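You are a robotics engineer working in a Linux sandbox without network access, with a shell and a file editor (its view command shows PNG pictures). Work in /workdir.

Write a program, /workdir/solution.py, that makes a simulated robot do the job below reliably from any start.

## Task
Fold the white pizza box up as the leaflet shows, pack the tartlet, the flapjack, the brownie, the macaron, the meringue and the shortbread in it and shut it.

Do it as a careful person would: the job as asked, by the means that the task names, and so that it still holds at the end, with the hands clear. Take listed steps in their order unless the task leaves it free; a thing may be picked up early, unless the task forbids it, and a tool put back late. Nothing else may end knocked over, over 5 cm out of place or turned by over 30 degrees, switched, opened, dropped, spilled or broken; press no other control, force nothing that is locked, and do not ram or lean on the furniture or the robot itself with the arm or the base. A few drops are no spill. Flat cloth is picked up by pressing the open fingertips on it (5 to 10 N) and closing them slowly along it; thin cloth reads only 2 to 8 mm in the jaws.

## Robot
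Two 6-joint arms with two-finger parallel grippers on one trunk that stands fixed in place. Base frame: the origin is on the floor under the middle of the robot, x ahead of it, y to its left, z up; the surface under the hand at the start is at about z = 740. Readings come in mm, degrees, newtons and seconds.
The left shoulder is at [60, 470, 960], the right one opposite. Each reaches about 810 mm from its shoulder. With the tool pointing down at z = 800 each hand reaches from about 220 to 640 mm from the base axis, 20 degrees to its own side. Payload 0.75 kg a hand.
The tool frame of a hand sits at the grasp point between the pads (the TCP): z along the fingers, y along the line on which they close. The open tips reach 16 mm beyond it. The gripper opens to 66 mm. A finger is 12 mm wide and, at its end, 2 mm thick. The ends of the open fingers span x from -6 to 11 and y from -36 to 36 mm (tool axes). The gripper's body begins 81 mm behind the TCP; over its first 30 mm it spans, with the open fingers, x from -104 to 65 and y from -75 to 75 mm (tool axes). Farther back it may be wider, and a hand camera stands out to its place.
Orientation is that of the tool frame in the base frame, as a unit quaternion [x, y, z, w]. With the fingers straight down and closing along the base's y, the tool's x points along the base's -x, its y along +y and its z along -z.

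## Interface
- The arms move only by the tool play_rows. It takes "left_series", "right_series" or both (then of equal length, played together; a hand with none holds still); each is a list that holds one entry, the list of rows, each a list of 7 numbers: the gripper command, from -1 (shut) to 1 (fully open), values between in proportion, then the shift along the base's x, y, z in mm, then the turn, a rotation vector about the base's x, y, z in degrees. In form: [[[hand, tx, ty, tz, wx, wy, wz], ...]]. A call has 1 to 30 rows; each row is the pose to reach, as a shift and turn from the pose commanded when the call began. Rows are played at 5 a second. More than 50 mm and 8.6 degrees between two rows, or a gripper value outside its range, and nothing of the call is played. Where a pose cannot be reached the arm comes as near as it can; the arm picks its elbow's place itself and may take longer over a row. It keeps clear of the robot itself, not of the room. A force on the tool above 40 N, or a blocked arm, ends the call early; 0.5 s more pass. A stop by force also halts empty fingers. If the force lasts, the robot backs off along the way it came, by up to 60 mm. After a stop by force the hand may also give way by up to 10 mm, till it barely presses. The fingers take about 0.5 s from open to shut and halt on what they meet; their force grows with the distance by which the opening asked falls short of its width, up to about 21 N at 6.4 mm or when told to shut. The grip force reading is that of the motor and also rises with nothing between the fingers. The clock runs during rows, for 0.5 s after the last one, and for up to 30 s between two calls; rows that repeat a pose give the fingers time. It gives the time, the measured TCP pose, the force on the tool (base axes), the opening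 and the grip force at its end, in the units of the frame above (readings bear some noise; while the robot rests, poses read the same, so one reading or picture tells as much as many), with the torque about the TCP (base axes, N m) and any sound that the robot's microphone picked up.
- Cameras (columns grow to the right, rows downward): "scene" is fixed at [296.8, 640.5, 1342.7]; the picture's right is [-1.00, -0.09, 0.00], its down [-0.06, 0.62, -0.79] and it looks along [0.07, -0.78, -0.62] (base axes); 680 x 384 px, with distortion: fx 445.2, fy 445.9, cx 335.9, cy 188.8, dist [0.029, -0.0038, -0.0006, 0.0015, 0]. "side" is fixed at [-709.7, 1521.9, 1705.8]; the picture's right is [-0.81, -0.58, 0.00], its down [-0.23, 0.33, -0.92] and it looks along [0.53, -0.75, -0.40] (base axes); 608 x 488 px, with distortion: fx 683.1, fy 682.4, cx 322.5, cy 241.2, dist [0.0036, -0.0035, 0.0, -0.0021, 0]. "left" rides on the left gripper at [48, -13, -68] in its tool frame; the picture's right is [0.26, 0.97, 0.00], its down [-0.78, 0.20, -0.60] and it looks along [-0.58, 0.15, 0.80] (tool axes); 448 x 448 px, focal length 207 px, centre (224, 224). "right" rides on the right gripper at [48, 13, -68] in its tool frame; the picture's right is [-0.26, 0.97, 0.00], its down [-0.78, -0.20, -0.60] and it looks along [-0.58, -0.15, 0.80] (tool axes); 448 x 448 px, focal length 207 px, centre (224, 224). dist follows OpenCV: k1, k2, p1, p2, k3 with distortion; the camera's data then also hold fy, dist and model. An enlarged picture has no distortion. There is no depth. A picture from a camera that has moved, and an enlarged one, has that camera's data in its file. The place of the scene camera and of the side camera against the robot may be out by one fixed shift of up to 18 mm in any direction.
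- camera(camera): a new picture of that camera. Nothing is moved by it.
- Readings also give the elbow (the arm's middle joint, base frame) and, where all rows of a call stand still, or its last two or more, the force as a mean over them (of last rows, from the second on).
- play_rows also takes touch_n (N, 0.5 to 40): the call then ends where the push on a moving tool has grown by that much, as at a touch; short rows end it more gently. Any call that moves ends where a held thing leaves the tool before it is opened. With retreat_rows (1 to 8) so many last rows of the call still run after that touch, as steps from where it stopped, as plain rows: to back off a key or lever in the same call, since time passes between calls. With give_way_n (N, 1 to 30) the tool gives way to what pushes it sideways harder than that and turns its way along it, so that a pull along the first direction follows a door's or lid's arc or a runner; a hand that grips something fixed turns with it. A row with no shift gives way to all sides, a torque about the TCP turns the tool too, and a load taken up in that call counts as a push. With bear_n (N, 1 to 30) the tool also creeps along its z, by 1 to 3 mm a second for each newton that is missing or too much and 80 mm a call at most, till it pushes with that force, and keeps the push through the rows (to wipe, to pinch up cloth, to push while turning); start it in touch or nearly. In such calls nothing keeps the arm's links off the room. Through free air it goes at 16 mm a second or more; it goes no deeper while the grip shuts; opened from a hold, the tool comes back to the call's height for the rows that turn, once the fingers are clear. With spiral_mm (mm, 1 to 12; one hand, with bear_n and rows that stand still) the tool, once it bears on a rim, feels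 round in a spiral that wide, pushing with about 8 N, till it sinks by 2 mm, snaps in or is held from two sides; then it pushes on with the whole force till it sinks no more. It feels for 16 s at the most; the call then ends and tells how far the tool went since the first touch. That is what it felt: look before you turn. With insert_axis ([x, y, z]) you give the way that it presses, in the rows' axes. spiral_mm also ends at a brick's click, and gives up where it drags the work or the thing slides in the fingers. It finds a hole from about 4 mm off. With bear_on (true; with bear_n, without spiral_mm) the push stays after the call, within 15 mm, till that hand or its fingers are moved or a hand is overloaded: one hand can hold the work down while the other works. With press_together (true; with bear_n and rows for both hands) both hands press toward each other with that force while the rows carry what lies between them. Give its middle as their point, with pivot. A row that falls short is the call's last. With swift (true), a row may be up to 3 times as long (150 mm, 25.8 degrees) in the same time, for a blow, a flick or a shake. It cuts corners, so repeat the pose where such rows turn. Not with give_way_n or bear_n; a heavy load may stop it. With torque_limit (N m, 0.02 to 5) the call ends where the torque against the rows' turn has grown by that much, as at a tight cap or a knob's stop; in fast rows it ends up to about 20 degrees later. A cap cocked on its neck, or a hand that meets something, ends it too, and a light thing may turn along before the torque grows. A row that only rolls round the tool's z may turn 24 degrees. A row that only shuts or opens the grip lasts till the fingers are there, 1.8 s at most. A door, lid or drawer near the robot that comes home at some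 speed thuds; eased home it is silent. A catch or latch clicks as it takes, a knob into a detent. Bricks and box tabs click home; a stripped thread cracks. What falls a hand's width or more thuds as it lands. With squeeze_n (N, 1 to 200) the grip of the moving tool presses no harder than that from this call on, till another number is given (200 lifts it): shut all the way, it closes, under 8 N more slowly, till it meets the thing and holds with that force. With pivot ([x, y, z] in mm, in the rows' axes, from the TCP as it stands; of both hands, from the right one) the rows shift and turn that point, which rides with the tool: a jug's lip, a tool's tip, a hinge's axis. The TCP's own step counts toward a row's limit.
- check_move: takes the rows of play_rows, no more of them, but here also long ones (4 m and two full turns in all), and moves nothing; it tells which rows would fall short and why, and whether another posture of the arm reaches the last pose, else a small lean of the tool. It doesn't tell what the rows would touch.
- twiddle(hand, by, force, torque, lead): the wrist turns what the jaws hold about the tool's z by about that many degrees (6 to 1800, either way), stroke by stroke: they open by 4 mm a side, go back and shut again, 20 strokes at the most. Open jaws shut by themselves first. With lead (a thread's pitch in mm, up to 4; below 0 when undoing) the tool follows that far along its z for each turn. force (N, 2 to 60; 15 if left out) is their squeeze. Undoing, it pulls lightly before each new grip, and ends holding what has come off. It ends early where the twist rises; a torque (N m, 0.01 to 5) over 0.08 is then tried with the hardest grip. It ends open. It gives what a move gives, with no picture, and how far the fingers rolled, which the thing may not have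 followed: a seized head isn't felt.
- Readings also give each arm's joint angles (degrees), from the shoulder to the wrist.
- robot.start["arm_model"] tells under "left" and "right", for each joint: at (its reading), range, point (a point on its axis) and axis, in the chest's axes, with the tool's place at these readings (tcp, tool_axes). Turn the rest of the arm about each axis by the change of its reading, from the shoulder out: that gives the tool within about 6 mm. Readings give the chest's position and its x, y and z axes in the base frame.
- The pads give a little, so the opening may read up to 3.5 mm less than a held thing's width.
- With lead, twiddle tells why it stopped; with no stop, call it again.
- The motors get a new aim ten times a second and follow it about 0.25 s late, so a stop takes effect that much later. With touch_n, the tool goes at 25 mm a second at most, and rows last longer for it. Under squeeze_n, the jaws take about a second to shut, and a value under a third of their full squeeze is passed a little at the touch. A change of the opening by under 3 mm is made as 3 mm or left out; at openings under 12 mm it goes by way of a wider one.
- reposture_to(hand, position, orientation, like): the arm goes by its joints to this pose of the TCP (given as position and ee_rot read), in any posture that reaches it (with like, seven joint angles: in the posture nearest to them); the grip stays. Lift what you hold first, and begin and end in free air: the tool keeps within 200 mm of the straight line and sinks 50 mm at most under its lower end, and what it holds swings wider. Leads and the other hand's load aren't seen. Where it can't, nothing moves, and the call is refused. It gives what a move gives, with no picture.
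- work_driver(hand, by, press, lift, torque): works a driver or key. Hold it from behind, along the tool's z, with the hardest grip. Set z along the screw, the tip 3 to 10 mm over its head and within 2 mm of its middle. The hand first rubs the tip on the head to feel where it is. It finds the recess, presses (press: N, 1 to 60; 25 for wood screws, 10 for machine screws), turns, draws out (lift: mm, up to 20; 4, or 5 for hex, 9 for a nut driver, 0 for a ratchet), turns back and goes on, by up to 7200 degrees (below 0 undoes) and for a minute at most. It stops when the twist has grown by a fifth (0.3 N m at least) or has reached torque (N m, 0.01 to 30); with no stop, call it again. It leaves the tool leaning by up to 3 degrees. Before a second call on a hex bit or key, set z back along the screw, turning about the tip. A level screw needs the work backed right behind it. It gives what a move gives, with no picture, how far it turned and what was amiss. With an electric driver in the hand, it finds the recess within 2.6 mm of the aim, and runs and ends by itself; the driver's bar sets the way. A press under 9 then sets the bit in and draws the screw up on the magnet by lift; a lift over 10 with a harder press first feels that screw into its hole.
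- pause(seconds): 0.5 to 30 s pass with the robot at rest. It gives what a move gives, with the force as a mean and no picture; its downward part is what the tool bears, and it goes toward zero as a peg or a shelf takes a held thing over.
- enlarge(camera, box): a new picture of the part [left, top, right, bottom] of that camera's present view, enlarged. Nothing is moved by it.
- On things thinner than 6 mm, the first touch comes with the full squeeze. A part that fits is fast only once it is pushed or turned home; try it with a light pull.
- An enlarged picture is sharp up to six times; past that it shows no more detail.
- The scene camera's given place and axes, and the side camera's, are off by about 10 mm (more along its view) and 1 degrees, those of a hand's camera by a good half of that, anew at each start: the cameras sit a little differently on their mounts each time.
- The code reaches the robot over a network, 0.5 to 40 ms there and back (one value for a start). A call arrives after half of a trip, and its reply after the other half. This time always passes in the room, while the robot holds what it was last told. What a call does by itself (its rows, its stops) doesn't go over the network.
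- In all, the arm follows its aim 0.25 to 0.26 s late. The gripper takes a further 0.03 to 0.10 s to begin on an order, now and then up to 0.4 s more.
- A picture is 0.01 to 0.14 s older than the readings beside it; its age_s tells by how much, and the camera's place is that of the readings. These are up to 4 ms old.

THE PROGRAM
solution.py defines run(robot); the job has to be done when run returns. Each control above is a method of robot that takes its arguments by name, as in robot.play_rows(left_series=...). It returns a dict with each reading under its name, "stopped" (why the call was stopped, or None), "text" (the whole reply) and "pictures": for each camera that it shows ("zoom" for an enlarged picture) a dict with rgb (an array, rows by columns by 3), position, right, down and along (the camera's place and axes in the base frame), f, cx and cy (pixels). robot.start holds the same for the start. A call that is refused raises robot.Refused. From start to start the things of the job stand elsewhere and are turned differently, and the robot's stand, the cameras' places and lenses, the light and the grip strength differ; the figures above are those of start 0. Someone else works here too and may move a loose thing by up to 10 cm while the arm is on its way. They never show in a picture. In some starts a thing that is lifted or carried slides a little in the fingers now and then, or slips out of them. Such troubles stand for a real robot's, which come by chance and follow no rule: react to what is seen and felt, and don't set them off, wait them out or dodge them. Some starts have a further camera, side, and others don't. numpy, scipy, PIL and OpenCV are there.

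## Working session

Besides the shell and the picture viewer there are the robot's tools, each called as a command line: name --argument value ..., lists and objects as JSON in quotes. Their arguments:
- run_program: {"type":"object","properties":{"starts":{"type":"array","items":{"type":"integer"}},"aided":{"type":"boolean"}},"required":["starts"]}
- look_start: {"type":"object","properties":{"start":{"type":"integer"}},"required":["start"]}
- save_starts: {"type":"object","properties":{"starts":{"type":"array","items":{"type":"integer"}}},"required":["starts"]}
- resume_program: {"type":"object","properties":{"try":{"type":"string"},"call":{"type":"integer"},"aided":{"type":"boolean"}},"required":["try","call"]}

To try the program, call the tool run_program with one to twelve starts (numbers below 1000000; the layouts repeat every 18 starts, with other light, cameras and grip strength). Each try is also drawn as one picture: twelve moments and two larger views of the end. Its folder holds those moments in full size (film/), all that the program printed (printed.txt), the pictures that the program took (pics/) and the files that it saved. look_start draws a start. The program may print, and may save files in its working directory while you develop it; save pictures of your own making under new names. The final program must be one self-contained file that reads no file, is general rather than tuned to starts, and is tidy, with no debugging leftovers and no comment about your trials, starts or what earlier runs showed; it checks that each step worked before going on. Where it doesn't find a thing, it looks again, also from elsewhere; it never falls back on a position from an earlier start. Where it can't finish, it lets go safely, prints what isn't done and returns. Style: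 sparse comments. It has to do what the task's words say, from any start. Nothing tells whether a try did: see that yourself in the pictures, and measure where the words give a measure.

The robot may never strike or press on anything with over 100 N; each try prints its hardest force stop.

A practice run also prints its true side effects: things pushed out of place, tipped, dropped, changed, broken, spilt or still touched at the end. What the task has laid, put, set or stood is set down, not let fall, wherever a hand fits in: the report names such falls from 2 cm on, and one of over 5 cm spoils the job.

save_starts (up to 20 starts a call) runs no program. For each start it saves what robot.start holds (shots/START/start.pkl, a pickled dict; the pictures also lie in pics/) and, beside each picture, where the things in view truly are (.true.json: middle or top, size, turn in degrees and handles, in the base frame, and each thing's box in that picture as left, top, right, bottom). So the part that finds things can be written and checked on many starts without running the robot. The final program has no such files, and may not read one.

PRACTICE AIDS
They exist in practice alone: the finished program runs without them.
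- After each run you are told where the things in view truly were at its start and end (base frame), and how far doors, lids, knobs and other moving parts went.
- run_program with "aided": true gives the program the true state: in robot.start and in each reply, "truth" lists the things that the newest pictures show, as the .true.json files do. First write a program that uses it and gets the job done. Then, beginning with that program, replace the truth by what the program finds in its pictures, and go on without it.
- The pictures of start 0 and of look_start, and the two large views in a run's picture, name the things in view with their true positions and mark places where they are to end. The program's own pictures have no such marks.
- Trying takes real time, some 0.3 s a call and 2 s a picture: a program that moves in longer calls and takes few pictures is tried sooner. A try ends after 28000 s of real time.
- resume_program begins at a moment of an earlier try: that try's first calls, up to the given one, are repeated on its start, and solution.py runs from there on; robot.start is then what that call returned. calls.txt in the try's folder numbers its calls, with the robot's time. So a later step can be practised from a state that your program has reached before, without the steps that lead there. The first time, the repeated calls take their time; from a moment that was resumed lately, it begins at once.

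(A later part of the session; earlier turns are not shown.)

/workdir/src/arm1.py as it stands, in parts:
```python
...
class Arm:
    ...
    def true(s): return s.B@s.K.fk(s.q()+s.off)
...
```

```bash
cd /workdir; cat off.py t1.py; cat src/prim1.py; cat src/arm1.py; cat mk0.sh
```

```text
import pickle,glob,sys,time,types,importlib
import numpy as np, cv2
from PIL import Image
np.set_printoptions(suppress=True,linewidth=200,precision=1)
src=''.join(open(f).read() for f in sorted(glob.glob('/workdir/p/[a-y]_*.py')))
open('/workdir/lib.py','w').write(src)
from lib import *
class FakeRobot:
    def __init__(s,start): s.start=start
def draw(s,scale=1):
    im=s.view.rgb.copy(); im=(255*(im/255.)**.7).astype(np.uint8); im[s.view.hidden>.5,0]+=30
    if scale!=1: im=cv2.resize(im,None,fx=scale,fy=scale,interpolation=cv2.INTER_CUBIC)
    i,uv,n,w=visible_edges(s.view,s.camera,stacked(s.angles,s.pose),NAMES)
    if len(i):
        a,b=s.view.find_edges(uv,n,2)
        for u,ok in zip(uv,(abs(a)<1.3)&(b>.06)): cv2.circle(im,tuple(((u+.5)*scale).astype(int)),1,(0,200,0) if ok else (255,0,0),-1)
    return im
def sheet(ims,cols,size=None,out='/workdir/v/m.png'):
    if size: ims=[cv2.resize(i,(size,int(size*i.shape[0]/i.shape[1])),interpolation=cv2.INTER_AREA) for i in ims]
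    ims=ims+[ims[0]*0]*(-len(ims)%cols)
    Image.fromarray(np.vstack([np.hstack(ims[i:i+cols]) for i in range(0,len(ims),cols)])).save(out)
TP=np.load('/workdir/truepose.npy'); TP[:,2]=np.degrees(TP[:,2])%360
from off import *
ims=[]
for n in range(18):
    S=pickle.load(open(f'shots/{n}/start.pkl','rb')); link=Link(FakeRobot(S)); A=Arm(link,'right'); v=View(A,S['pictures']['right']); v.hide_fingers(15)
    t=time.time(); pose,sc=find_blank(v); t1=time.time()
    s=Sighting(v,pose,{}, {},(.01,.01),(15,5),(25,20,12,8,5,3,2),search=False)
    print(n,pose-TP[n],round(sc,2),s.seen.sum(),round(s.agreement(),2),delta(v.pose,s.camera),'%.2f %.2f'%(t1-t,time.time()-t1)); ims.append(draw(s))
sheet(ims,6,300)
class Stopped(Exception): pass
def cs(a): return np.array([np.cos(np.radians(a)),np.sin(np.radians(a))])
def polar(th,r,off=1.4): return np.array([0,1.4])+r*cs(th)+off*cs(th-90)
class Flap:
    def __init__(s,A,name,H,deg,L,sgn=1,lean=0):
        s.A=A; s.name=name; s.F=tf(rv([0,0,deg]),[*H,0]); s.L=L; s.sgn=sgn; s.lean=lean; s.dz=0; s.dpsi=0
    def P(s,x,psi,w,z=2.8):
        lam=s.lean*np.clip(psi/25,0,1); R=s.F[:3,:3]@rv([0,-psi-s.dpsi,0])@rv([lam,0,0])@down(-90*s.sgn)
        return tipT(app(s.F,[x,0,z+s.dz+2.2*max(0,cs(psi)[1])+5.1*abs(cs(lam)[1])*cs(psi)[0]]),R,-s.sgn*w/2)
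    def tip(s,side):
        return app(np.linalg.inv(BOX@s.F)@s.A.true(),[0,side*s.sgn*s.A.width()/2,16])
    def look(s,half=60): return zoom(app(s.F,[10,0,20]),half)
    def play(s,seq,tag="",**kw):
        Ts=[];ws=[];Fs=[]; prev=s.state
        for now in seq:
            now=np.array(now,float); n=int(max(1,*np.ceil(abs(now-prev)[:3]/[8,6,8])))
            for t in np.arange(1,n+1)/n:
                x,p,w,q,N,P=prev*(1-t)+t*now; Ts.append(s.P(x,p,w)); ws.append(w-q); Fs.append(s.F[:3,:3]@[-P,0,-N])
            prev=now
        s.state=prev; s.A.play(Ts,ws,press=Fs,at=-s.sgn,tag=tag,**kw)
    def hover(s,x,psi,w,high=None):
        A=s.A
        if high: A.fly(s.P(x,psi,w,high),w=w)
        A.go(s.P(x,psi,w,8),w=w,step=15); A.settle(2,1); s.state=np.array([x,psi,w,0,0,0.])
    def touch(s,x,th,psi):
        e=polar(th,s.L)-[x,2.8]; d=e@cs(psi+90); return e@cs(psi)-.115*max(d,0),d
    def roll(s,x,th0,psi0,psis):
        from scipy.optimize import brentq
        d0=s.touch(x,th0,psi0)[1]; out=[]
        for a in psis:
            th=brentq(lambda t:s.touch(x,t,a)[1]-d0,a-20,a+90); out.append((a,s.touch(x,th,a)[0],th))
        return out
    def st(s): print('      out',s.tip(1),'in',s.tip(-1))
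    def step(s,seq,N,P=0,**kw):
        s.play([(x,a,w,q,N+s.bias,P) for x,a,w,q in seq],**kw); s.bias=float(np.clip(s.bias+.6*(N-s.A.force()[2]),-6,14))
        if W.last['stopped']: raise Stopped
    def feel(s,x=-12,high=70):
        w=min(65.5,s.L-x+6); v=-np.degrees(2.8/w); s.dz=s.dpsi=0; s.bias=3; s.rest=0
        s.hover(x,v-2,w,high)
        s.A.go(s.P(x,v-2,w,2.8+w*.035),press=10,at=s.sgn); s.h1=s.tip(1)[2]
        s.play([(x,v+2,w,0,12,0)]); s.h2=s.tip(-1)[2]
        s.dz=s.h2-2.8; s.dpsi=np.degrees((s.h1-s.dz)/w); print('   dz %.1f dpsi %.1f'%(s.dz,s.dpsi))
    def outer(s,x,w):
        return s.P(x,-np.degrees(2.8/w)-2,w,2.8+w*.035)
    def stroke(s,x,*a,**k):
        try: return s.stroke1(x,*a,**k)
        except Stopped:
            A=s.A; A.play([A.goal]*2,[66,66],squeeze_n=200); A.go(tf(None,[0,0,40])@A.goal); A.sync(); s.hover(x,-5,66); s.bias=0; return 0
    def stroke1(s,x,psis,G,N,P,drag=.6,first=False):
        A=s.A; w0=s.L-x; w=min(65.5,w0+6); v=-np.degrees(2.8/w0); up=tf(None,[0,0,6]); x0=x+w0+5-w
        A.play([up@A.goal,up@s.outer(x0,w),up@s.outer(x0,w)],[s.state[2],w,w],squeeze_n=200)
        A.play([s.outer(x0,w)]*2+[s.outer(x-1,w0),s.outer(x-3,w0),s.outer(x-4,w0)],[w,w,w0,w0,w0],press=[s.F[:3,:3]@f for f in np.array([[0,0,-7]]*2+[[-3,0,-7]]*3)],at=s.sgn)
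        s.x=x; x=s.tip(-1)[0]; s.state=np.array([x,v-2,w0,0,8,2]); a0=v-.15 if first else v+1.5
        for i in range(3):
            s.step([(x,a0,w0,0)],N-3,2); o,k=s.tip(1)[2]-s.h1,s.tip(-1)[2]-s.h2
            if not first or k<.3 and o<.25 and abs(A.force()[2]-N+3)<5: break
            a0-=np.degrees((o-k)/w0)+.1*np.sign(o-k)*(max(o,k)>.25)
        s.state[3]=100; s.step([(x,a0,w0,100)]*4,N-3,P/2,squeeze_n=G); log=['%.1f'%(A.width()-w0)]
        for seg in psis:
            w=A.width(); p=s.state[1]
            if w<.8 or first and w<w0-10: break
            x=s.tip(-1)[0]; s.state[[0,2]]=x,w; f=lambda a:max(w-(cs(p+4)[0]-cs(a+4)[0])*14,min(w,2.6))
            s.step([(x-drag*(i+1)/len(seg),a,f(a),100) for i,a in enumerate(seg)],N if w>8 else 8,P if w>8 else 0)
            log.append('%d:%.1f/%d'%(seg[-1],A.width(),A.force()[2]))
        print('   x %.1f seat %.1f %.1f bias %.0f'%(x-s.x,o,k,s.bias),*log); s.look()
        return A.width()
    def back(s,w2=64):
        x=s.tip(-1)[0]; a=s.state[1]; w=s.A.width(); s.state=np.array([x,a,w,0,10,0]); X=s.x if w>20 else -3
        s.play([(x,a,w+4,0,6,0),(x,a,w+6,0,5,0),(x,a*.8,max(w+6,w2-12),0,5,0),((x+X)/2,a/3,w2,0,6,0),(X,0,w2,0,6,0),(X,0,w2,0,6,-2)],squeeze_n=200)
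        s.A.go(tf(None,[0,0,8])@s.A.goal); rebox()
    def fold(s,hold=30):
        s.feel(); x=-12 if s.L>44 else -15
        for i in range(6):
            w=s.stroke(x,[[-2,-1],[0,1.5,3],[5,7,9],[11,13,15],[17,19,21],[23,25]],12,21,7,first=True); s.back()
            if w>s.L-x-10: break
        for i in range(4):
            w=s.stroke(x,np.linspace(2,48,12).reshape(4,3),12,17,5,1)
            if i and w>8:
                x1=s.tip(-1)[0]; s.step([(x1,48,w/2,100),(x1,48,3,100),(x1,48,3,100),(x1,48,3,100)],10,squeeze_n=200,tag='shut'); w=s.A.width()
            if .8<w<8: break
            s.back()
        x1=s.tip(-1)[0]; s.step([(x1,50,3,100)]*2,10,squeeze_n=200,tag='pinch'); s.look()
        if hold: call('pause',seconds=hold); s.look()
        s.back(60); s.away()
    def flatten(s,rho,top=166,wait=12,high=None,N=23):
        A=s.A; xa=max(s.L*cs(rho)[0]+7-60,-s.L-12); s.bias=2
        if high: A.fly(s.P(xa,15,65,high),w=65)
        A.go(s.P(xa,15,65,s.L),w=65); A.go(s.P(xa,15,65,8),step=15); s.state=np.array([xa,15,65,0,0,0.])
        s.step([(xa,15,65,0)]*2,N); seq=[]
        for a in np.linspace(rho,top,12):
            for r in np.arange(s.L-8,8,-1):
                d=polar(a,r)-[xa,4]; psi=np.degrees(np.arctan2(d[1],d[0]))
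                if psi<38 and np.hypot(*d)>14: break
            seq.append((xa,psi,min(65,np.hypot(*d)),0))
        for k in range(0,12,3): s.step(seq[k:k+3],N,tag='over'); s.look()
        call('pause',seconds=wait); s.look(); x=s.tip(-1)[0]
        s.step([(x,*q[1:]) for q in seq[-1:1:-1]]+[(x,20,65,0)],12); A.go(s.P(x,20,65,10),hold=1); A.go(s.P(x,15,65,s.L+25),step=15)
    def away(s):
        s.A.go(tf(None,[0,0,70])@s.A.goal,step=20)
def lean(n,P,deg):
    u=np.array([60,470 if n=='left' else -470,0])-app(BOX,P); u[2]=0; u/=np.linalg.norm(u)
    return BOX[:3,:3].T@down(np.degrees(np.arctan2(-u[1],-u[0])),np.cross([0,0,1],u)*deg)
def hold(A,P,deg=25,F=22,R=None):
    R=lean(A.n,P,deg) if R is None else R; P=np.array(P,float)
    A.fly(tipT(P+[0,0,60],R),w=0); A.go(tipT(P+[0,0,10],R),step=15); A.go(tipT(P,R),press=F,hold=1,tag='hold')
def unhold(A,h=60):
    A.go(tf(None,[0,0,8])@A.goal,hold=1); A.go(tf(None,[0,0,h])@A.goal)
def roll(A,T):
    p=T[:3,3]-A.K.pt[1]; az=np.degrees(np.arctan2(p[1],p[0])); yaw=np.degrees(np.arctan2(-T[1,0]-T[0,1],T[1,1]-T[0,0]))
    return (az-yaw+180)%360-180
def ear(A,sx,sy,wait=15,N=20):
    S=np.array([sx,sy])
    def P(a,g,w,psi,z=0):
        c=cs(g)*S; R=rv([0,0,np.degrees(np.arctan2(c[1],c[0]))])@rv([0,-psi,0])@down(-90*sgn)
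        return tipT([*(a+[101.5,103.2])*S,2.8+z],R,-sgn*w/2)
    def sweep(a,gs,N,tag=''):
        ws=[np.clip(-a@cs(g)+np.sqrt((a@cs(g))**2+100),11,65) for g in gs]
        A.play([P(a,g,w,np.interp(w,[9,30],[3,7])) for g,w in zip(gs,ws)],ws,press=N,at=-sgn,tag=tag); return gs[-1],ws[-1],7
    a=np.array([-36,5.]); b=np.array([-33,-27.])
    sgn=1; sgn=1 if abs(roll(A,P(a,80,64,0)))<90 else -1
    A.fly(P(a,25,65,7,70),w=65); A.go(P(a,25,65,7,8),step=15); A.go(P(a,25,65,7),press=N,at=-sgn,hold=1,tag='')
    sweep(a,[*np.linspace(29,84,12),84],N); zoom([sx*90,sy*100,20],80)
    e=sweep(a,[*np.linspace(78,42,7),42],N/2); A.go(P(a,*e,7),hold=1); rebox()
    A.go(P(b,72,65,7,7),w=65,step=10); A.go(P(b,72,65,7),press=N,at=-sgn,hold=1,tag='')
    sweep(b,[*np.linspace(77,130,12),130],N); zoom([sx*90,sy*100,20],80)
    call('pause',seconds=wait)
    e=sweep(b,[*np.linspace(124,84,8),84],N/2)
    A.go(P(b,*e,8)); A.go(P(b,*e,70),step=20)
def drag(A,P,to,yaw,N=8):
    P=np.array([*P,2.8]); R=down(90); R=R if abs((BOX[:3,:3]@R)[0,0]+1)<1 else down(-90)
    A.fly(tipT(P+[0,0,60],R),w=64); A.go(tipT(P+[0,0,8],R),step=15); A.go(tipT(P,R),press=N,hold=1)
    d=np.r_[to,740]-BOX[:3,3]; BOX[:]=tf(rv([0,0,yaw]),[*to,740]); A.go(tipT(P,R),press=BOX[:3,:3].T@(d/np.linalg.norm(d)*.45*N-[0,0,N]),step=12,astep=1.5,hold=1,tag='drag'); unhold(A); rebox()
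def pin(A,P,lean=20,F=24,yaw=90):
    R=rv([-lean,0,0])@down(yaw); P=np.array([*P,2.8+5*cs(lean)[1]])
    print('roll',roll(A,tipT(P,R)))
    A.fly(tipT(P+[0,0,80],R),w=60); A.go(tipT(P+[0,0,8],R),step=15); A.go(tipT(P,R),press=F,hold=1,tag='pin')
class Front:
    def __init__(s,A,x=0):
        s.A=A; s.x=x; s.sgn=1; s.F=np.zeros(3); s.side=1; s.dz=0; s.lean=0
        if abs(roll(A,s.P(0,50,0,0)))>90: s.sgn=-1
    def P(s,y,z,tau,w):
        return tipT([s.x,y-106.6,z+s.dz],rv([0,0,-90])@rv([0,tau,0])@rv([s.lean,0,0])@down(-90*s.sgn),-s.side*s.sgn*w/2)
    def tip(s): return app(inbox(s.A),[0,-s.side*s.sgn*s.A.width()/2,16])+[0,106.6,-s.dz]
    def track(s,seq,gain=.7,lim=27,tag='',**kw):
        Ts=[];ws=[]
        for now in seq:
            now=np.array(now,float); n=int(max(1,*np.ceil(abs(now-s.state)/[7,7,5,10])))
            for t in np.arange(1,n+1)/n: x=s.state*(1-t)+t*now; Ts.append(s.P(*x)); ws.append(x[3])
            s.state=now
        s.A.play(Ts,ws,press=s.F+1e-6,at=-s.side*s.sgn,**kw); t=s.tip(); e=np.array([s.x,*now[:2]])-t
        print('  ',now.astype(int),'tip',t.round().astype(int),'ff',s.F[1:].round().astype(int),'F',(BOX[:3,:3].T@s.A.force()).round().astype(int),'w',s.A.width())
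        s.F[1:]+=gain*e[1:]; s.F*=min(1,lim/(np.linalg.norm(s.F)+1e-9))
        if W.last['stopped']: raise Stopped
    def look(s): zoom([0,-110,40],110)
    def at(s,*x): s.state=np.array(x,float); s.F[:]=0; s.A.go(s.P(*x),w=x[3],step=15)
    def lift(s):
        A=s.A; s.side=-1; t=(27,60); A.fly(s.P(-110,70,*t),w=60); s.at(-110,8,*t); A.settle()
        s.F[:]=0,0,-7; s.track([(-110,1,*t)]*2,0); s.dz+=s.tip()[2]-1
        for k in range(4):
            s.F[:]=0,4,-7; s.track([(-105,1,*t),(-96,1,*t),(-96,1,*t)],0)
            s.F[:]=0,8,-5; s.track([(-94,1,*t)]*2,0)
            if s.tip()[1]>-94: break
            s.F[:]=0,9,0; s.track([(y,z,*t) for y,z in ((-99,3),(-99,6),(-98.5,10),(-98,14),(-97,18),(-95,22),(-92,26),(-88,30),(-86-k,33))],0); s.look()
            call('pause',seconds=3); s.F[:]=0; s.track([(-100,20,*t),(-110,8,*t)],0); s.look()
            s.F[:]=0,0,-7; s.track([(-110,1,*t)]*2,0)
        s.F[:]=0,6,-2; s.track([(-80,2,*t),(-66,6,*t)],0); s.look()
        s.F[:]=0,5,3; s.track([(-56,16,*t),(-46,28,*t),(-30,40,*t),(-18,44,*t)],0); s.look()
        s.F[:]=0; s.track([(-50,40,*t),(-90,40,*t)],0); s.at(-125,70,*t); s.side=1; s.look()
    def over(s):
        s.at(-115,70,30,0); s.at(-108,20,30,0)
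        s.F[:]=0,3,0; s.track([(-75,35,30,0),(-55,52,30,0),(-35,64,30,0),(-15,76,30,0)],0)
        s.track([(0,80,30,0),(12,80,30,14)]); s.look()
        for p in [(24,74,30,30),(34,63,30,42),(38,50,30,48),(39,44,28,48)]:
            s.track([p],.5); s.look()
X=np.array([1.,0,0])
def lidT(a4,a5): return about([0,106.4,1.4],X,a4)@about([0,154.6,1.4],X,a5)
def flapT(a4,a5,a6): return lidT(a4,a5)@about([0,357.4,1.4],X,a6)
def ear3(A,sx,sy,rest,wait=10,N=20,top=152,lam=10):
    S=np.array([sx,sy]); t0=12*cs(rest+90)+9*cs(rest); u=-28; a=np.array([u,max(-56,t0[1]-np.sqrt(65**2-(t0[0]-u)**2))])
    def P(t,z=0):
        d=t-a; w=np.hypot(*d); c=d/w*S; R=rv([0,0,np.degrees(np.arctan2(c[1],c[0]))])@rv([0,-min(7,np.degrees(5/w)),0])@rv([-lam*sx*sy,0,0])@down(-90*sgn)
        return tipT([*(a+[101.5,103.2])*S,2.8+z+5*cs(lam)[1]],R,-sgn*w/2),min(w,66)
    def tip(th,r):
        n=cs(th); p=r*cs(th+90); c=(p-a)/np.hypot(*(p-a)); return p+n*(1.4+8*abs(c[0]*n[1]-c[1]*n[0]))
    sgn=1; sgn=1 if abs(roll(A,P(tip(120,30))[0]))<90 else -1
    print('anchor',a)
    A.fly(P(t0,70)[0],w=65); A.go(P(t0,8)[0],step=15); A.go(P(t0)[0],press=N,at=-sgn,hold=1)
    pts=[tip(t,np.interp(t,[rest,120],[14,28])) for t in np.linspace(rest,top,14)]
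    Ts,ws=zip(*map(P,pts+pts[-1:])); A.play(Ts,ws,press=N,at=-sgn,tag='ear3'); zoom([sx*90,sy*100,20],80); call('pause',seconds=wait)
    Ts,ws=zip(*map(P,pts[:3:-1]+[t0])); A.play(Ts,ws,press=N/2,at=-sgn); A.go(P(t0,8)[0]); A.go(P(t0,70)[0],step=20)
def behind(a4,a5,off=4,d=335,x=0,tilt=None):
    p=app(lidT(a4,a5),[x,d,-off]); p[2]=max(p[2],6); t=np.interp(a4+a5,[50,110,150],[46,20,10]) if tilt is None else tilt
    return tipT(p,rv([-t,0,0])@down(-90))
def raise_lid(R,L):
    Rl=rv([0,12,0])@rv([35,0,0])@down(-90)
    hold(L,(10,0,5),F=22,R=Rl)
    a6=W.ang['lid flap']
    def G(a,d=357.4+20): return tipT(app(flapT(a,0,a6),[0,d,1.4]),rv([min(a+a6-90,50),0,0])@down(180))
    R.fly(G(0,440),w=30); R.go(G(0),step=15); R.settle(); R.play([G(0)]*6,[0]*6,tag='pinch',squeeze_n=10)
    R.play([G(t) for t in np.linspace(3,56,18)],tag='lift'); call('pause',seconds=8)
    R.play([G(t) for t in np.linspace(54,36,5)],tag='back'); R.play([G(36)]*3,[60]*3,squeeze_n=200); R.go(G(36,440),step=15); hz()
    T=behind(0,0,d=400); R.fly(tf(None,[0,0,120])@T,w=0); R.go(T,tag='low'); R.go(behind(0,0),step=15,tag='under')
    for seg in (np.linspace((5,8),(90,12),20),np.linspace((90,16),(90,30),4)):
        R.play([behind(*a) for a in seg],tag='push')
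    call('pause',seconds=10)
    R.play([behind(*a) for a in np.linspace((90,30),(30,8),16)],tag='back'); view((0,50,120),230); unhold(L,90)
import pickle,time,os
np.set_printoptions(suppress=True,linewidth=200,precision=1)
CAL={'right':([0.97,-0.22,0.44,-3.85,-2.78,1.53],[-7.1,5.5,-1.5,-.3,-.3,.1]),'left':([0.2,1.43,-0.27,-0.16,-2.14,2.67],[-6.1,-.6,1.2,-.2,-1,0])}
def rvec(R): return Rot.from_matrix(R).as_rotvec(degrees=True)
def down(yaw=0,tilt=(0,0,0)): return rv(tilt)@rv([0,0,yaw])@np.diag([-1.,1,-1])
def lerp(A,B,t): return tf(rv(t*rvec(B[:3,:3]@A[:3,:3].T))@A[:3,:3],A[:3,3]+t*(B[:3,3]-A[:3,3]))
def gap(A,B): return np.linalg.norm(A[:3,3]-B[:3,3]),np.linalg.norm(rvec(A[:3,:3]@B[:3,:3].T))
class W: last=None; n=0; snap={}; arms={}; robot=None; ang={}; log=[]
BOX=tf(rv([0,0,-174.6]),[452.2,-228.2,740])
def call(name,**kw):
    W.n+=1; r=getattr(W.robot,name)(**kw)
    if 'right_position' in r: W.last=r
    return r
def snap(): W.snap[W.n]=pickle.dumps((BOX,W.ang,{n:{k:v for k,v in a.__dict__.items() if k!='K'} for n,a in W.arms.items()},{k:v for k,v in W.last.items() if k not in('pictures','truth')}))
KP=np.array([1.5,4.8,4.0,1.0,1.9,.3]); SAG=np.array([0,-.14,-.16,-.7,-.4,0]); BAND=np.array([.26,.17,.2,.22,.18,.33]); BANDG=np.array([0,.078,.11,0,0,0])
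class Arm:
    def __init__(s,n,st=None):
        s.n=n; s.K=Kin(START0,n); W.arms[n]=s
        if st: s.__dict__.update(st); return
        s.off=np.array(CAL[n][0]); b=CAL[n][1]; s.B=tf(None,b[:3]+s.K.pt[1])@tf(rv(b[3:]))@tf(None,-s.K.pt[1])
        s.w=W.last[n+'_width']; s.trim=np.zeros((2,6)); s.z=np.zeros(6); s.sync()
    def sync(s):
        s.cmd=tf(None,[0,0,6])@s.read()
        call('reposture_to',hand=s.n,position=s.cmd[:3,3].tolist(),orientation=Rot.from_matrix(s.cmd[:3,:3]).as_quat().tolist(),like=W.last[s.n+'_joint angles'])
        s.qp=s.q(); s.qc=s.K.ik(s.cmd,s.qp)[0]; s.goal=s.true(); s.loaded=False; s.synced=True
    def read(s): return tf(Rot.from_quat(W.last[s.n+'_ee_rot']).as_matrix(),W.last[s.n+'_position'])
    def q(s):
        q=np.array(W.last[s.n+'_joint angles'])[JI]; T,J=s.K.jac(q); A=s.read(); w=np.array([1,1,1,.8,.8,.8])
        e=np.r_[A[:3,3]-T[:3,3],rvec(A[:3,:3]@T[:3,:3].T)]; J=J*w[:,None]
        return q+np.linalg.solve(J.T@J+np.eye(6),J.T@(e*w))
    def true(s): return s.B@s.K.fk(s.q()+s.off)
    def width(s): return W.last[s.n+'_width']
    def force(s): return np.array(W.last[s.n+'_ft_force'])
    def solve(s,T,q):
        q,e=s.K.ik(np.linalg.inv(s.B)@T,q+s.off)
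        if e>1: print('UNREACHABLE',s.n,round(e,1))
        return q-s.off
    def offset(s,q,z,tau=0):
        g=s.K.grav(q); return SAG*g+(BAND+BANDG*abs(g-tau))*z+tau/KP
    def play(s,Ts,ws=None,tag='',press=0,at=0,**kw):
        Fs=np.array(press,float); Fs=np.array([0,0,-Fs]) if Fs.ndim==0 else Fs
        Fs=np.broadcast_to(Fs,(len(Ts),3))@BOX[:3,:3].T; loaded=bool(Fs.any())
        q0=s.q(); q=s.qp if loaded and s.loaded else q0; prev=s.cmd; rows=[]; run=np.zeros(6)
        for i,T in enumerate(Ts):
            qn=s.solve(T,q); d=qn-q; q=qn; w0=s.w; run=np.where(run*d<0,0,run)+d
            if ws is not None: s.w=float(np.clip(ws[i],0,66))
            s.z=np.sign(d)+(s.z-np.sign(d))*np.exp(-abs(d)/(.25 if loaded else .06))
            J=s.K.jac(q)[1]; tau=J[:3].T@Fs[i]*.0573+J[3:].T@np.cross(T[:3,:3]@[0,at*s.w/2,16],Fs[i])/1000
            s.qc=q+s.offset(q,s.z,tau)+s.trim[0]*(1-s.z)/2+s.trim[1]*(1+s.z)/2; C=s.K.fk(s.qc)
            n=int(max(1,*np.ceil(np.array(gap(prev,C))/[48,8.3])))
            rows+=[(lerp(prev,C,k/n),w0+(s.w-w0)*k/n) for k in range(1,n+1)]; prev=C
        s.qp=q; s.goal=Ts[-1]; s.loaded=loaded
        while rows:
            now,rows=rows[:30],rows[30:]
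            call('play_rows',**{s.n+'_series':[[[w/33-1,*map(float,C[:3,3]-s.cmd[:3,3]),*map(float,rvec(C[:3,:3]@s.cmd[:3,:3].T))] for C,w in now]]},**kw); s.cmd=now[-1][0]
            if W.last['stopped']: break
        q=s.q(); s.report(tag)
        if 'measured one' in W.last['text']: s.cmd=s.read(); s.qc=s.qp=q; s.goal=s.true(); s.synced=False
        elif not loaded:
            s.trim*=np.exp(-abs(q-q0)/30)
            e=np.clip(s.qc-q-s.offset(q,s.z),-1,1)
            for k,sg in enumerate((-1,1)): s.trim[k]+=np.where((s.z*sg>.7)&((run*sg>.08)),.7*(e-s.trim[k]),0)
        snap(); return W.last
    def report(s,tag=''):
        T=s.true(); G=s.goal; tip=[0,0,16]; Rb=BOX[:3,:3].T
        extra=[l for l in W.last['text'].split('\n') if 'sound' in l or 'heard' in l or 'click' in l]
        W.log.append((W.n,s.n,tag,T,G,s.qc,{k:v for k,v in W.last.items() if k not in('pictures','truth')}))
        if tag or extra or W.last['stopped']:
            print(f"#{W.n}",s.n[0],tag,app(np.linalg.inv(BOX),app(T,tip)).round().astype(int),'e',Rb@(app(T,tip)-app(G,tip)),'%.1f'%gap(T,G)[1],'F',(Rb@s.force()).round().astype(int),'w',s.width(),W.last[s.n+'_finger_force'],(W.last['stopped'] or '')[:70],*extra)
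    def path(s,T,step=30,astep=7,hold=0):
        A=s.goal; n=int(max(1,*np.ceil(np.array(gap(A,T))/[step,astep])))
        return [lerp(A,T,min(i,n)/n) for i in range(1,n+1+hold)]
    def go(s,T,w=None,step=30,astep=7,hold=0,**kw):
        Ts=s.path(T,step,astep,hold); s.play(Ts,None if w is None else [w]*len(Ts),**kw)
    def fly(s,T,w=None):
        if not s.synced: s.sync()
        q0=s.q(); p=T[:3,3]-s.K.pt[1]; az=np.degrees(np.arctan2(p[1],p[0])); sg=s.K.ax[0,2]
        yaw=np.degrees(np.arctan2(-T[1,0]-T[0,1],T[1,1]-T[0,0])); q1=s.solve(T,[sg*az,20,80,0,80,np.clip(sg*((az-yaw+180)%360-180),-170,170)])
        A=s.true(); n=int(max(1,abs(q1-q0).max()/7.5,gap(A,T)[0]/35)+1); Ts=[]
        for t in np.arange(1,n+1)/n: C=s.B@s.K.fk(q0+(q1-q0)*t+s.off); C[:3,3]=A[:3,3]+t*(T[:3,3]-A[:3,3]); Ts.append(C)
        s.play(Ts,None if w is None else [w]*n)
    def settle(s,n=2,tol=.8):
        for _ in range(n):
            if np.linalg.norm(app(s.true(),[0,0,16])-app(s.goal,[0,0,16]))<tol and gap(s.true(),s.goal)[1]<.35: break
            s.play([s.goal])
def tipT(P,R,y=0):
    R=BOX[:3,:3]@R; return tf(R,app(BOX,P)-R@[0,y,16])
def zoom(P,half=110,cam='scene'):
    p=START0['pictures'][cam]; P=app(BOX,P); u,v=project(p,camT(p),P); h=half*p['f']/np.linalg.norm(P-p['position']); H,Wd=p['rgb'].shape[:2]; w=h*Wd/H
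    r=call('enlarge',camera=cam,box=[int(max(0,u-w)),int(max(0,v-h)),int(min(Wd,u+w)),int(min(H,v+h))]); angles(r); return r
def angles(r):
    if r.get('seen'): return
    r['seen']=1
    T=r.get('truth') or []; A={t['name'][16:]:t['now'] for t in T if 'now' in t}
    print('   ',{k:v for k,v in A.items() if abs(v)>.4 and abs(v-W.ang.get(k,0))>.15 or abs(v-W.ang.get(k,0))>.5},*[('tilt',t['tilt']) for t in T if t['name']=='white pizza box' and t['tilt']]); W.ang.update(A)
def hz(n='right',box=(100,60,360,320)):
    r=call('enlarge',camera=n,box=list(box)); angles(r); return r
PIV={'':(0,0),'right side':(101.5,0),'left side':(-101.5,0),'front wall':(0,-106.6),'back wall':(0,106.4),'lid':(0,154.6)}
def rebox(r=None):
    r=r or call('camera',camera='side'); angles(r); A=[];B=[];ya=[]
    for t in r.get('truth') or []:
        k=t['name'][16:]
        if t['name'].startswith('white') and k in PIV and (k!='lid' or abs(W.ang.get('back wall',0))<3): A.append(PIV[k]); B.append(t.get('pivot',t['centre'])[:2])
        if t['name']=='white pizza box': ya=t['yaw']
    if not A: print('no box'); return
    A=np.array(A,float);B=np.array(B,float); a=A-A.mean(0); b=B-B.mean(0)
    y=np.degrees(np.arctan2((a[:,0]*b[:,1]-a[:,1]*b[:,0]).sum(),(a*b).sum())) if len(A)>1 else ya
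    BOX[:3,:3]=rv([0,0,y]); BOX[:2,3]=B.mean(0)-BOX[:2,:2]@A.mean(0); print('    box',BOX[:2,3],round(y,1),len(A)); snap()
def view(P=(0,0,20),half=170,cam='scene'): rebox(zoom(P,half,cam))
def inbox(A): return np.linalg.inv(BOX)@A.true()
def run(robot):
    W.robot=robot; W.last=robot.start
    if RESUME:
        B,W.ang,st,W.last=pickle.loads(RESUME[1]); BOX[:]=B; W.n=RESUME[0]; R=Arm('right',st['right']); L=Arm('left',st['left'])
    else: R=Arm('right'); L=Arm('left')
    try: main(R,L)
    finally: pickle.dump((W.snap,W.log),open('log.pkl','wb'))
cat src/geo0.py src/kin0.py src/start0.py src/arm1.py src/prim1.py - > solution.py
python3 - "$@" >> solution.py <<'P'
import sys,glob,pickle
if len(sys.argv)>2:
    s=pickle.load(open(glob.glob(f'runs/{int(sys.argv[1]):03d}*')[0]+'/log.pkl','rb'))[0]; print('RESUME=',(int(sys.argv[2]),s[int(sys.argv[2])]))
else: print('RESUME=None')
P
```

```bash
cd /workdir; cat an3.py; cat tools_truth.py mont.py lp.py; cat src/geo0.py src/exp0.py src/start0.py; ls runs | tail -5; python3 -c "
import json;print(json.dumps(json.load(open('shots/0/pics/000_right.true.json')))[:3000])" 2>/dev/null || ls shots/0 shots/0/pics
```

```text
exec(open('src/geo0.py').read()); exec(open('src/kin0.py').read())
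import pickle,copy; from scipy.optimize import least_squares
np.set_printoptions(suppress=True,linewidth=160)
S=pickle.load(open('shots/0/start.pkl','rb')); D=pickle.load(open('fit5.pkl','rb'))
for n in ('right','left'):
  K=Kin(S,n); d=[x for x in D if x['arm']==n and x['info']['inl']>.85*x['info']['n']][4:]
  for x in d: x['q6']=np.array(x['q'])[JI]; x['g']=K.grav(x['q6']); x['F0']=K.fk(x['q6']); x['L']=np.linalg.cholesky(np.linalg.inv(x['info']['cov']/12+np.diag([.15,.15,.15,.04,.04,.04])**2)).T
  e=1e-3
  for name,pri,pb,pl in (('offs',[3]*6+[e]*12,[e]*6,[e]*3),('comp',[3]*6+[e,1,1,2,2,2]+[e]*6,[e]*6,[e]*3),('base t',[3]*6+[e]*12,[10]*3+[e]*3,[e]*3),('base 6',[3]*6+[e]*12,[10]*3+[1]*3,[e]*3),('links',[3]*6+[e]*12,[e]*6,[10]*3),('all',[3]*6+[e,1,1,2,2,2]+[e,1,1,1,1,1],[10]*3+[1]*3,[10]*3)):
    def errs(p):
        E=[]
        for x in d:
            q=x['q6']+p[:6]+p[6:12]*x['g']+p[12:18]*np.tanh(x['g']/.03)
            F,pt,ax=K.chain(q); F=F.copy(); F[:3,3]+=p[30]*(pt[2]-pt[1])/306+p[31]*(pt[4]-pt[2])/300
            T=F@np.linalg.inv(x['F0'])@x['Tt']@tf(rv(p[21:24]),p[18:21])@np.linalg.inv(x['Tt'])@x['T0']
            T=tf(None,p[24:27]+K.pt[1])@tf(rv(p[27:30]))@tf(None,-K.pt[1])@T
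            E.append(np.r_[T[:3,3]-x['T'][:3,3],Rot.from_matrix(T[:3,:3]@x['T'][:3,:3].T).as_rotvec(degrees=True)])
        return np.array(E)
    pr=np.array(pri+[6]*3+[1]*3+pb+pl)
    f=lambda p:np.r_[np.concatenate([x['L']@e for x,e in zip(d,errs(p))]),p/pr]
    o=least_squares(f,np.zeros(33),x_scale=pr); E=errs(o.x)
    print(n,name,'cost',round(o.cost,1),len(d)*6,'med',np.median(abs(E),0).round(2)); print('   ',o.x[:6].round(2),o.x[6:18].round(2) if name in('comp','all') else '','mount',o.x[18:24].round(1),'base',o.x[24:30].round(1),o.x[30:32].round(1))
import json,glob
def truth(n):
    d={}
    for f in glob.glob(f'/workdir/shots/{n}/pics/*.true.json'):
        for t in json.load(open(f))['things']:
            d.setdefault(t['name'],t)
    return d
import sys,glob
from PIL import Image, ImageDraw
def mont(fs,out,cols=3,w=None):
    ims=[Image.open(f).convert('RGB') for f in fs]
    if w: ims=[i.resize((w,int(i.height*w/i.width)),Image.LANCZOS) for i in ims]
    W=max(i.width for i in ims);H=max(i.height for i in ims)
    cols=min(cols,len(ims))
    M=Image.new('RGB',(W*cols,H*((len(ims)+cols-1)//cols)))
    for k,(i,f) in enumerate(zip(ims,fs)):
        ImageDraw.Draw(i).text((3,3),f.split('/')[-1][:-4],fill=(0,255,0)); M.paste(i,((k%cols)*W,(k//cols)*H))
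    M.save(out)
if __name__=='__main__':
    run=sorted(glob.glob('runs/*'))[-1] if sys.argv[1]=='-' else glob.glob(f'runs/{int(sys.argv[1]):03d}*')[0]
    fs=[]
    for pat in sys.argv[2].split(','): fs+=[f for f in sorted(glob.glob(f'{run}/pics/{pat}.png')) if '/000_' not in f]
    print(run,len(fs))
    mont(sorted(fs),'v/m.png',int(sys.argv[3]) if len(sys.argv)>3 else 3,int(sys.argv[4]) if len(sys.argv)>4 else None)
import json,glob,numpy as np
from PIL import Image
def rundir(n): return sorted(glob.glob('/workdir/runs/*'))[-1] if n=='-' else glob.glob(f'/workdir/runs/{int(n):03d}*')[0]
def loadpic(f):
    p=json.load(open(f[:-4]+'.json')); p={k:(np.array(v) if isinstance(v,list) else v) for k,v in p.items()}
    p['rgb']=np.array(Image.open(f).convert('RGB')); return p
def pic(run,call): return loadpic(glob.glob(f'{rundir(run)}/pics/{call:03d}_*.png')[0])
import numpy as np, cv2
from scipy.spatial.transform import Rotation as Rot
def rv(v): return Rot.from_rotvec(v,degrees=True).as_matrix()
def tf(R=None,p=(0,0,0)):
    T=np.eye(4); T[:3,3]=p
    if R is not None: T[:3,:3]=R
    return T
def about(pt,ax,deg):
    R=rv(np.asarray(ax,float)*deg); return tf(R,pt-R@np.asarray(pt,float))
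def app(T,P): return np.asarray(P)@T[:3,:3].T+T[:3,3]
def camT(p): return tf(np.array([p['right'],p['down'],p['along']]).T,p['position'])
def project(p,T,P):
    c=(P-T[:3,3])@T[:3,:3]; z=np.maximum(c[...,2],1e-3); x=c[...,0]/z;y=c[...,1]/z
    if 'dist' in p:
        k1,k2,p1,p2,k3=p['dist']; r=np.minimum(x*x+y*y,3); s=1+k1*r+k2*r*r+k3*r**3
        x,y=x*s+2*p1*x*y+p2*(r+2*x*x),y*s+p1*(r+2*y*y)+2*p2*x*y
    return np.stack([p['f']*x+p['cx']-.5,p.get('fy',p['f'])*y+p['cy']-.5],-1)
half=[(0,-205.4),(40,-205.4),(41,-208.4),(70.5,-208.4),(71.5,-205.4),(95.5,-205.4),(99,-161.4),(99,-154.6),(102.6,-154.6),(102.6,-106.6),(104.5,-103.2),(104.6,-161.7),(137.5,-161.7),(147.3,-142),(147.3,-103.2),(149.6,-103.2),(149.6,103.2),(147.8,103.2),(147.8,138.5),(137.8,157.8),(105,157.8),(104.8,103.2),(101.6,106.4),(101.6,154.6),(98.2,154.6),(98.3,160.4),(106.1,162.4),(115,169.2),(127.1,185.5),(137.4,204),(137.4,335),(98.4,350),(98,357.4),(92.2,357.4),(80.8,397),(0,397)]
OUT=np.array(half+[(-x,y) for x,y in half[-2:0:-1]])
SLOTS=[np.array([(37.8,-101.4),(37.8,-97.1),(74,-97.1),(74,-101.4)])+[dx,0] for dx in (0,-111.8)]
def samples(step=5):
    P=[];N=[]
    for poly in [OUT]+SLOTS:
        for a,b in zip(poly,np.roll(poly,-1,0)):
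            L=np.linalg.norm(b-a)
            if L<8: continue
            n=max(1,int(L/step)); d=(b-a)/L
            for t in (np.arange(n)+.5)/n:
                q=a+(b-a)*t
                if 100<abs(q[0])<106 and abs(d[1])>.9 and 103<abs(q[1])<162: continue
                P.append([*q,2.8]); N.append([d[1],-d[0],0])
    return np.array(P),np.array(N)
SP,SN=samples()
FING=np.array([(5.1,0,16),(-5.1,0,16),(5.1,2.2,16),(-5.1,2.2,16),(15.5,6,-38),(17,20,-38),(26,8,-50),(26,22,-50),(-29,8,-54),(-29,22,-54),(-22,8,-72),(15,8,-72),(-22,22,-72),(15,22,-72)])
def finger_mask(p,mount,w,grow=6):
    m=np.zeros(p['rgb'].shape[:2],np.uint8)
    for s in (1,-1):
        for part in (FING[:6],FING[[0,1,2,3,4,5,8,9]],FING[4:]):
            F=(part+[0,w/2,0])*[1,s,1]
            uv=np.clip(project(p,mount,F),-3000,3000).astype(np.int32); cv2.fillConvexPoly(m,cv2.convexHull(uv),1)
    return cv2.dilate(m,np.ones((2*grow+1,)*2,np.uint8))>0
def sample(img,uv): return cv2.remap(img,uv[...,0].astype(np.float32),uv[...,1].astype(np.float32),cv2.INTER_LINEAR,borderMode=cv2.BORDER_REPLICATE)
def fit_flat(p,T0,B,mask,ranges=(30,30,20,12,8,5,3,3),P=None,N=None,prior=(15,5),sign=1):
    g=cv2.GaussianBlur(np.log(p['rgb'].astype(np.float32).mean(2)+10),(0,0),.8); H,W=g.shape
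    P=app(B,SP if P is None else P); N=(SN if N is None else N)@B[:3,:3].T
    x=np.zeros(6); cam=lambda x:tf(rv(x[3:])@T0[:3,:3],T0[:3,3]+x[:3])
    D=np.cross(N,B[:3,2])
    for r in ranges:
        T=cam(x); uv=project(p,T,P); t=project(p,T,P+D)-uv; n=np.stack([t[:,1],-t[:,0]],1); n/=np.linalg.norm(n,axis=1)[:,None]+1e-9
        n*=np.sign(((project(p,T,P+N)-uv)*n).sum(1))[:,None]
        ok=(uv>3).all(1)&(uv[:,0]<W-4)&(uv[:,1]<H-4)&((P-T[:3,3])@T[:3,2]>10)
        ok[ok]&=~mask[uv[ok,1].astype(int),uv[ok,0].astype(int)]
        k=np.arange(-r-1,r+1.1,.5); U=uv[ok,None]+k[None,:,None]*n[ok,None]
        pr=sample(g,U); gr=sign*(pr[:,:-2]-pr[:,2:])*(sample(mask.astype(np.float32),U)[:,1:-1]<.5); k=k[1:-1]
        i=np.clip((np.minimum(gr,.25)*np.exp(-.5*(k/r)**2)+.05*gr).argmax(1),1,len(k)-2); j=np.arange(len(i))
        for _ in range(3): i=np.clip(i+(gr[j,i+1]>gr[j,i])-(gr[j,i-1]>gr[j,i]),1,len(k)-2)
        a,b,c=gr[j,i-1],gr[j,i],gr[j,i+1]; d=k[i]+.25*np.clip((a-c)/np.minimum(a-2*b+c,-1e-6),-1,1)
        good=b>.06; Pk=P[ok][good]; nk=n[ok][good]; tgt=((uv[ok]*n[ok]).sum(1)+d)[good]
        f=lambda x:(project(p,cam(x),Pk)*nk).sum(1)-tgt
        pw=np.repeat(1/np.array(prior),3)
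        for it in range(4):
            e=f(x); J=np.stack([(f(x+h*.01)-e)/.01 for h in np.eye(6)],1); sc=max(r/(2+it),.6); w=1/(1+(e/sc)**2)**2/sc**2/3
            A=J.T@(J*w[:,None])+np.diag(pw**2); x=x-np.linalg.solve(A,J.T@(w*e)+pw**2*x)
    e=f(x)
    return cam(x),dict(n=int(ok.sum()),inl=int((abs(e)<1).sum()),rms=float(np.sqrt(np.mean(e[abs(e)<1]**2))),cov=np.linalg.inv(A),uv=project(p,cam(x),P[ok]),x=x)
import numpy as np, pickle, time
from scipy.spatial.transform import Rotation as Rot
LOG=[]
def rv(v): return Rot.from_rotvec(v,degrees=True).as_matrix()
def down(yaw=0,tilt=(0,0,0)): return rv(tilt)@rv([0,0,yaw])@np.diag([-1.,1,-1])
class Arm:
    def __init__(s,robot,n):
        s.r=robot;s.n=n;s.last=robot.start
        s.p=np.array(robot.start[n+'_position'],float); s.R=Rot.from_quat(robot.start[n+'_ee_rot']).as_matrix(); s.g=1
    def read(s): return np.array(s.last[s.n+'_position']),Rot.from_quat(s.last[s.n+'_ee_rot']).as_matrix()
    def go(s,p=None,R=None,g=None,step=30,astep=8,hold=0,**kw):
        p=s.p if p is None else np.array(p,float); R=s.R if R is None else R; g=s.g if g is None else g
        d=p-s.p; w=Rot.from_matrix(R@s.R.T).as_rotvec(degrees=True)
        n=int(max(1,np.ceil(np.linalg.norm(d)/step),np.ceil(np.linalg.norm(w)/astep))); n=min(n,30-hold)
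        rows=[[float(g),*map(float,d*min(i,n)/n),*map(float,w*min(i,n)/n)] for i in range(1,n+1+hold)]
        s.last=s.r.play_rows(**{s.n+'_series':[rows]},**kw); s.p=p;s.R=R;s.g=g
        rp,rR=s.read()
        print(s.n[0],'cmd',p.round(1),'err',(rp-p).round(1),Rot.from_matrix(rR@R.T).as_rotvec(degrees=True).round(1),'F',s.last[s.n+'_ft_force'],s.last['stopped'] or '')
        LOG.append(dict(arm=s.n,p=p,R=R,reply={k:v for k,v in s.last.items() if k!='pictures'}))
        return s.last
    def snap(s):
        r=s.r.camera(camera=s.n); LOG[-1]['pic']=r['pictures'][s.n]; return r
def save(): pickle.dump(LOG,open('log.pkl','wb'))
START0={'arm_model': {'left': {'at': [51.25, 13.56, 0.0, 82.19, 0.04, 85.56, 50.98], 'range': [[-175.0, 175.0], [-104.0, 70.0], [0.0, 0.0], [2.0, 178.0], [-175.0, 175.0], [-105.0, 126.0], [-175.0, 175.0]], 'point': [[60.0, 470.0, -48.1], [60.0, 470.0, 0.0], [60.0, 470.0, 0.0], [140.3, 370.0, 277.7], [264.8, 214.8, 257.6], [327.1, 137.2, 247.6], [325.5, 139.0, 142.9]], 'axis': [[0.0, 0.0, -1.0], [0.7799, 0.6259, 0.0], [0.0, 0.0, 0.0], [0.7799, 0.6259, 0.0], [-0.6227, 0.776, 0.1003], [0.7799, 0.6259, -0.0006], [0.0148, -0.0175, 0.9997]], 'slides': [False, False, False, False, False, False, False], 'tcp': [324.2, 140.7, 47.9], 'tool_axes': [[-0.9999, 0.0039, 0.0141], [0.0041, 0.9998, 0.0174], [-0.014, 0.0175, -0.9997]]}, 'right': {'at': [51.09, 12.06, 0.0, 79.77, 0.04, 89.39, 50.9], 'range': [[-175.0, 175.0], [-104.0, 70.0], [0.0, 0.0], [2.0, 178.0], [-175.0, 175.0], [-105.0, 126.0], [-175.0, 175.0]], 'point': [[60.0, -470.0, -48.0], [60.0, -470.0, 0.0], [60.0, -470.0, 0.0], [135.9, -375.9, 280.9], [261.5, -220.4, 274.6], [324.3, -142.6, 271.4], [322.8, -144.3, 166.7]], 'axis': [[0.0, 0.0, 1.0], [-0.7781, 0.6281, 0.0], [0.0, 0.0, 0.0], [-0.7781, 0.6281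, 0.0], [0.6278, 0.7777, -0.0318], [-0.7781, 0.6281, 0.0007], [-0.0139, -0.016, -0.9998]], 'slides': [False, False, False, False, False, False, False], 'tcp': [321.6, -145.8, 71.7], 'tool_axes': [[-0.9999, -0.0024, 0.0131], [-0.0026, 0.9999, -0.0159], [-0.0131, -0.016, -0.9998]]}}, 'pictures': {'scene': {'position': [296.8, 640.5, 1342.7], 'right': [-0.9956, -0.0941, 0.0], 'down': [-0.0582, 0.6159, -0.7857], 'along': [0.0739, -0.7822, -0.6187], 'f': 445.2, 'cx': 335.9, 'cy': 188.8, 'fy': 445.9, 'dist': [0.029, -0.0038, -0.0006, 0.0015, 0.0], 'model': 'radial', 'age_s': 0.045}, 'side': {'position': [-709.7, 1521.9, 1705.8], 'right': [-0.8145, -0.5802, 0.0], 'down': [-0.2326, 0.3266, -0.9161], 'along': [0.5315, -0.7462, -0.401], 'f': 683.1, 'cx': 322.5, 'cy': 241.2, 'fy': 682.4, 'dist': [0.0036, -0.0035, 0.0, -0.0021, 0.0], 'model': 'radial', 'age_s': 0.04}}}
START0['pictures']['scene']['rgb']=np.zeros((384,680));START0['pictures']['side']['rgb']=np.zeros((488,608))
078_start0
079_start0
080_start0
081_start0
082_start0
{"time_s": 0.0, "things": [{"name": "white pizza box", "centre": [452.0, -228.0, 741.0], "size": [203.0, 213.0, 3.0], "yaw": -175.0, "tilt": 0, "foot_top_z": [740.0, 743.0], "box": [116, 106, 262, 233]}, {"name": "tartlet", "centre": [434.0, 248.0, 753.0], "size": [50.0, 50.0, 18.0], "yaw": -114.0, "tilt": 0, "foot_top_z": [744.0, 762.0]}, {"name": "white pizza box inside", "top": [452.0, -230.0, 743.0], "size": [176.0, 176.0], "yaw": -175.0}, {"name": "flapjack", "centre": [395.0, 176.0, 753.0], "size": [60.0, 32.0, 18.0], "yaw": -30.0, "tilt": 0, "foot_top_z": [744.0, 762.0], "box": [422, 69, 448, 111]}, {"name": "brownie", "centre": [510.0, 208.0, 754.0], "size": [44.0, 44.0, 20.0], "yaw": -123.0, "tilt": 0, "foot_top_z": [744.0, 764.0], "box": [422, 138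, 448, 172]}, {"name": "macaron", "centre": [471.0, 135.0, 754.0], "size": [42.0, 42.0, 21.0], "yaw": -111.0, "tilt": 0, "foot_top_z": [744.0, 765.0], "box": [389, 131, 423, 159]}, {"name": "meringue", "centre": [586.0, 167.0, 754.0], "size": [44.0, 44.0, 21.0], "yaw": -25.0, "tilt": 0, "foot_top_z": [744.0, 765.0]}, {"name": "shortbread", "centre": [547.0, 95.0, 752.0], "size": [66.0, 26.0, 16.0], "yaw": -32.0, "tilt": 0, "foot_top_z": [744.0, 760.0]}, {"name": "white pizza box right front ear", "centre": [315.0, -108.0, 741.0], "handles": [[317.0, -85.0, 741.0]], "moves": "turns", "axis": [1.0, 0.09, 0.0], "pivot": [317.0, -137.0, 741.0], "now": -0.0, "shut_open": [90.0, 0.0], "box": [216, 59, 265, 104]}, {"name": "white pizza box right side", "centre": [327.0, -240.0, 741.0], "moves": "turns", "axis": [-0.09, 1.0, 0.0], "pivot": [351.0, -238.0, 741.0], "now": 0.0, "shut_open": [90.0, 0.0], "box": [98, 70, 228, 154]}, {"name": "white pizza box front wall", "centre": [440.0, -98.0, 741.0], "moves": "turns", "axis": [1.0, 0.09, 0.0], "pivot": [442.0, -122.0, 741.0], "now": -0.0, "shut_open": [90.0, 0.0], "box": [230, 91, 285, 207]}, {"name": "small baking tray", "centre": [490.0, 171.0, 744.0], "size": [175.0, 270.0, 8.0], "yaw": -118.0, "tilt": 0, "foot_top_z": [740.0, 748.0], "box": [355, 35, 448, 175]}, {"name": "white pizza box wall top", "centre": [437.0, -70.0, 741.0], "moves": "turns", "axis": [1.0, 0.09, 0.0], "pivot": [437.0, -74.0, 741.0], "now": 0.0, "shut_open": [90.0, 0.0], "box": [261, 93, 288, 199]}, {"name": "white pizza box inner wall", "centre": [435.0, -44.0, 741.0], "handles": [[433.0, -28.0, 741.0]], "moves": "turns", "axis": [1.0, 0.09, 0.0], "pivot": [437.0, -67.0, 741.0], "now": 0.0, "shut_open": [90.0, 0.0], "box": [265, 82, 307, 198]}, {"name":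 "white pizza box right back ear", "centre": [339.0, -369.0, 741.0], "handles": [[346.0, -389.0, 741.0]], "moves": "turns", "axis": [-1.0, -0.09, 0.0], "pivot": [336.0, -343.0, 741.0], "now": 0.0, "shut_open": [90.0, 0.0], "box": [77, 128, 116, 163]}, {"name": "white pizza box left front ear", "centre": [564.0, -84.0, 741.0], "handles": [[553.0, -62.0, 741.0]], "moves": "turns", "axis": [1.0, 0.09, 0.0], "pivot": [568.0, -113.0, 
```

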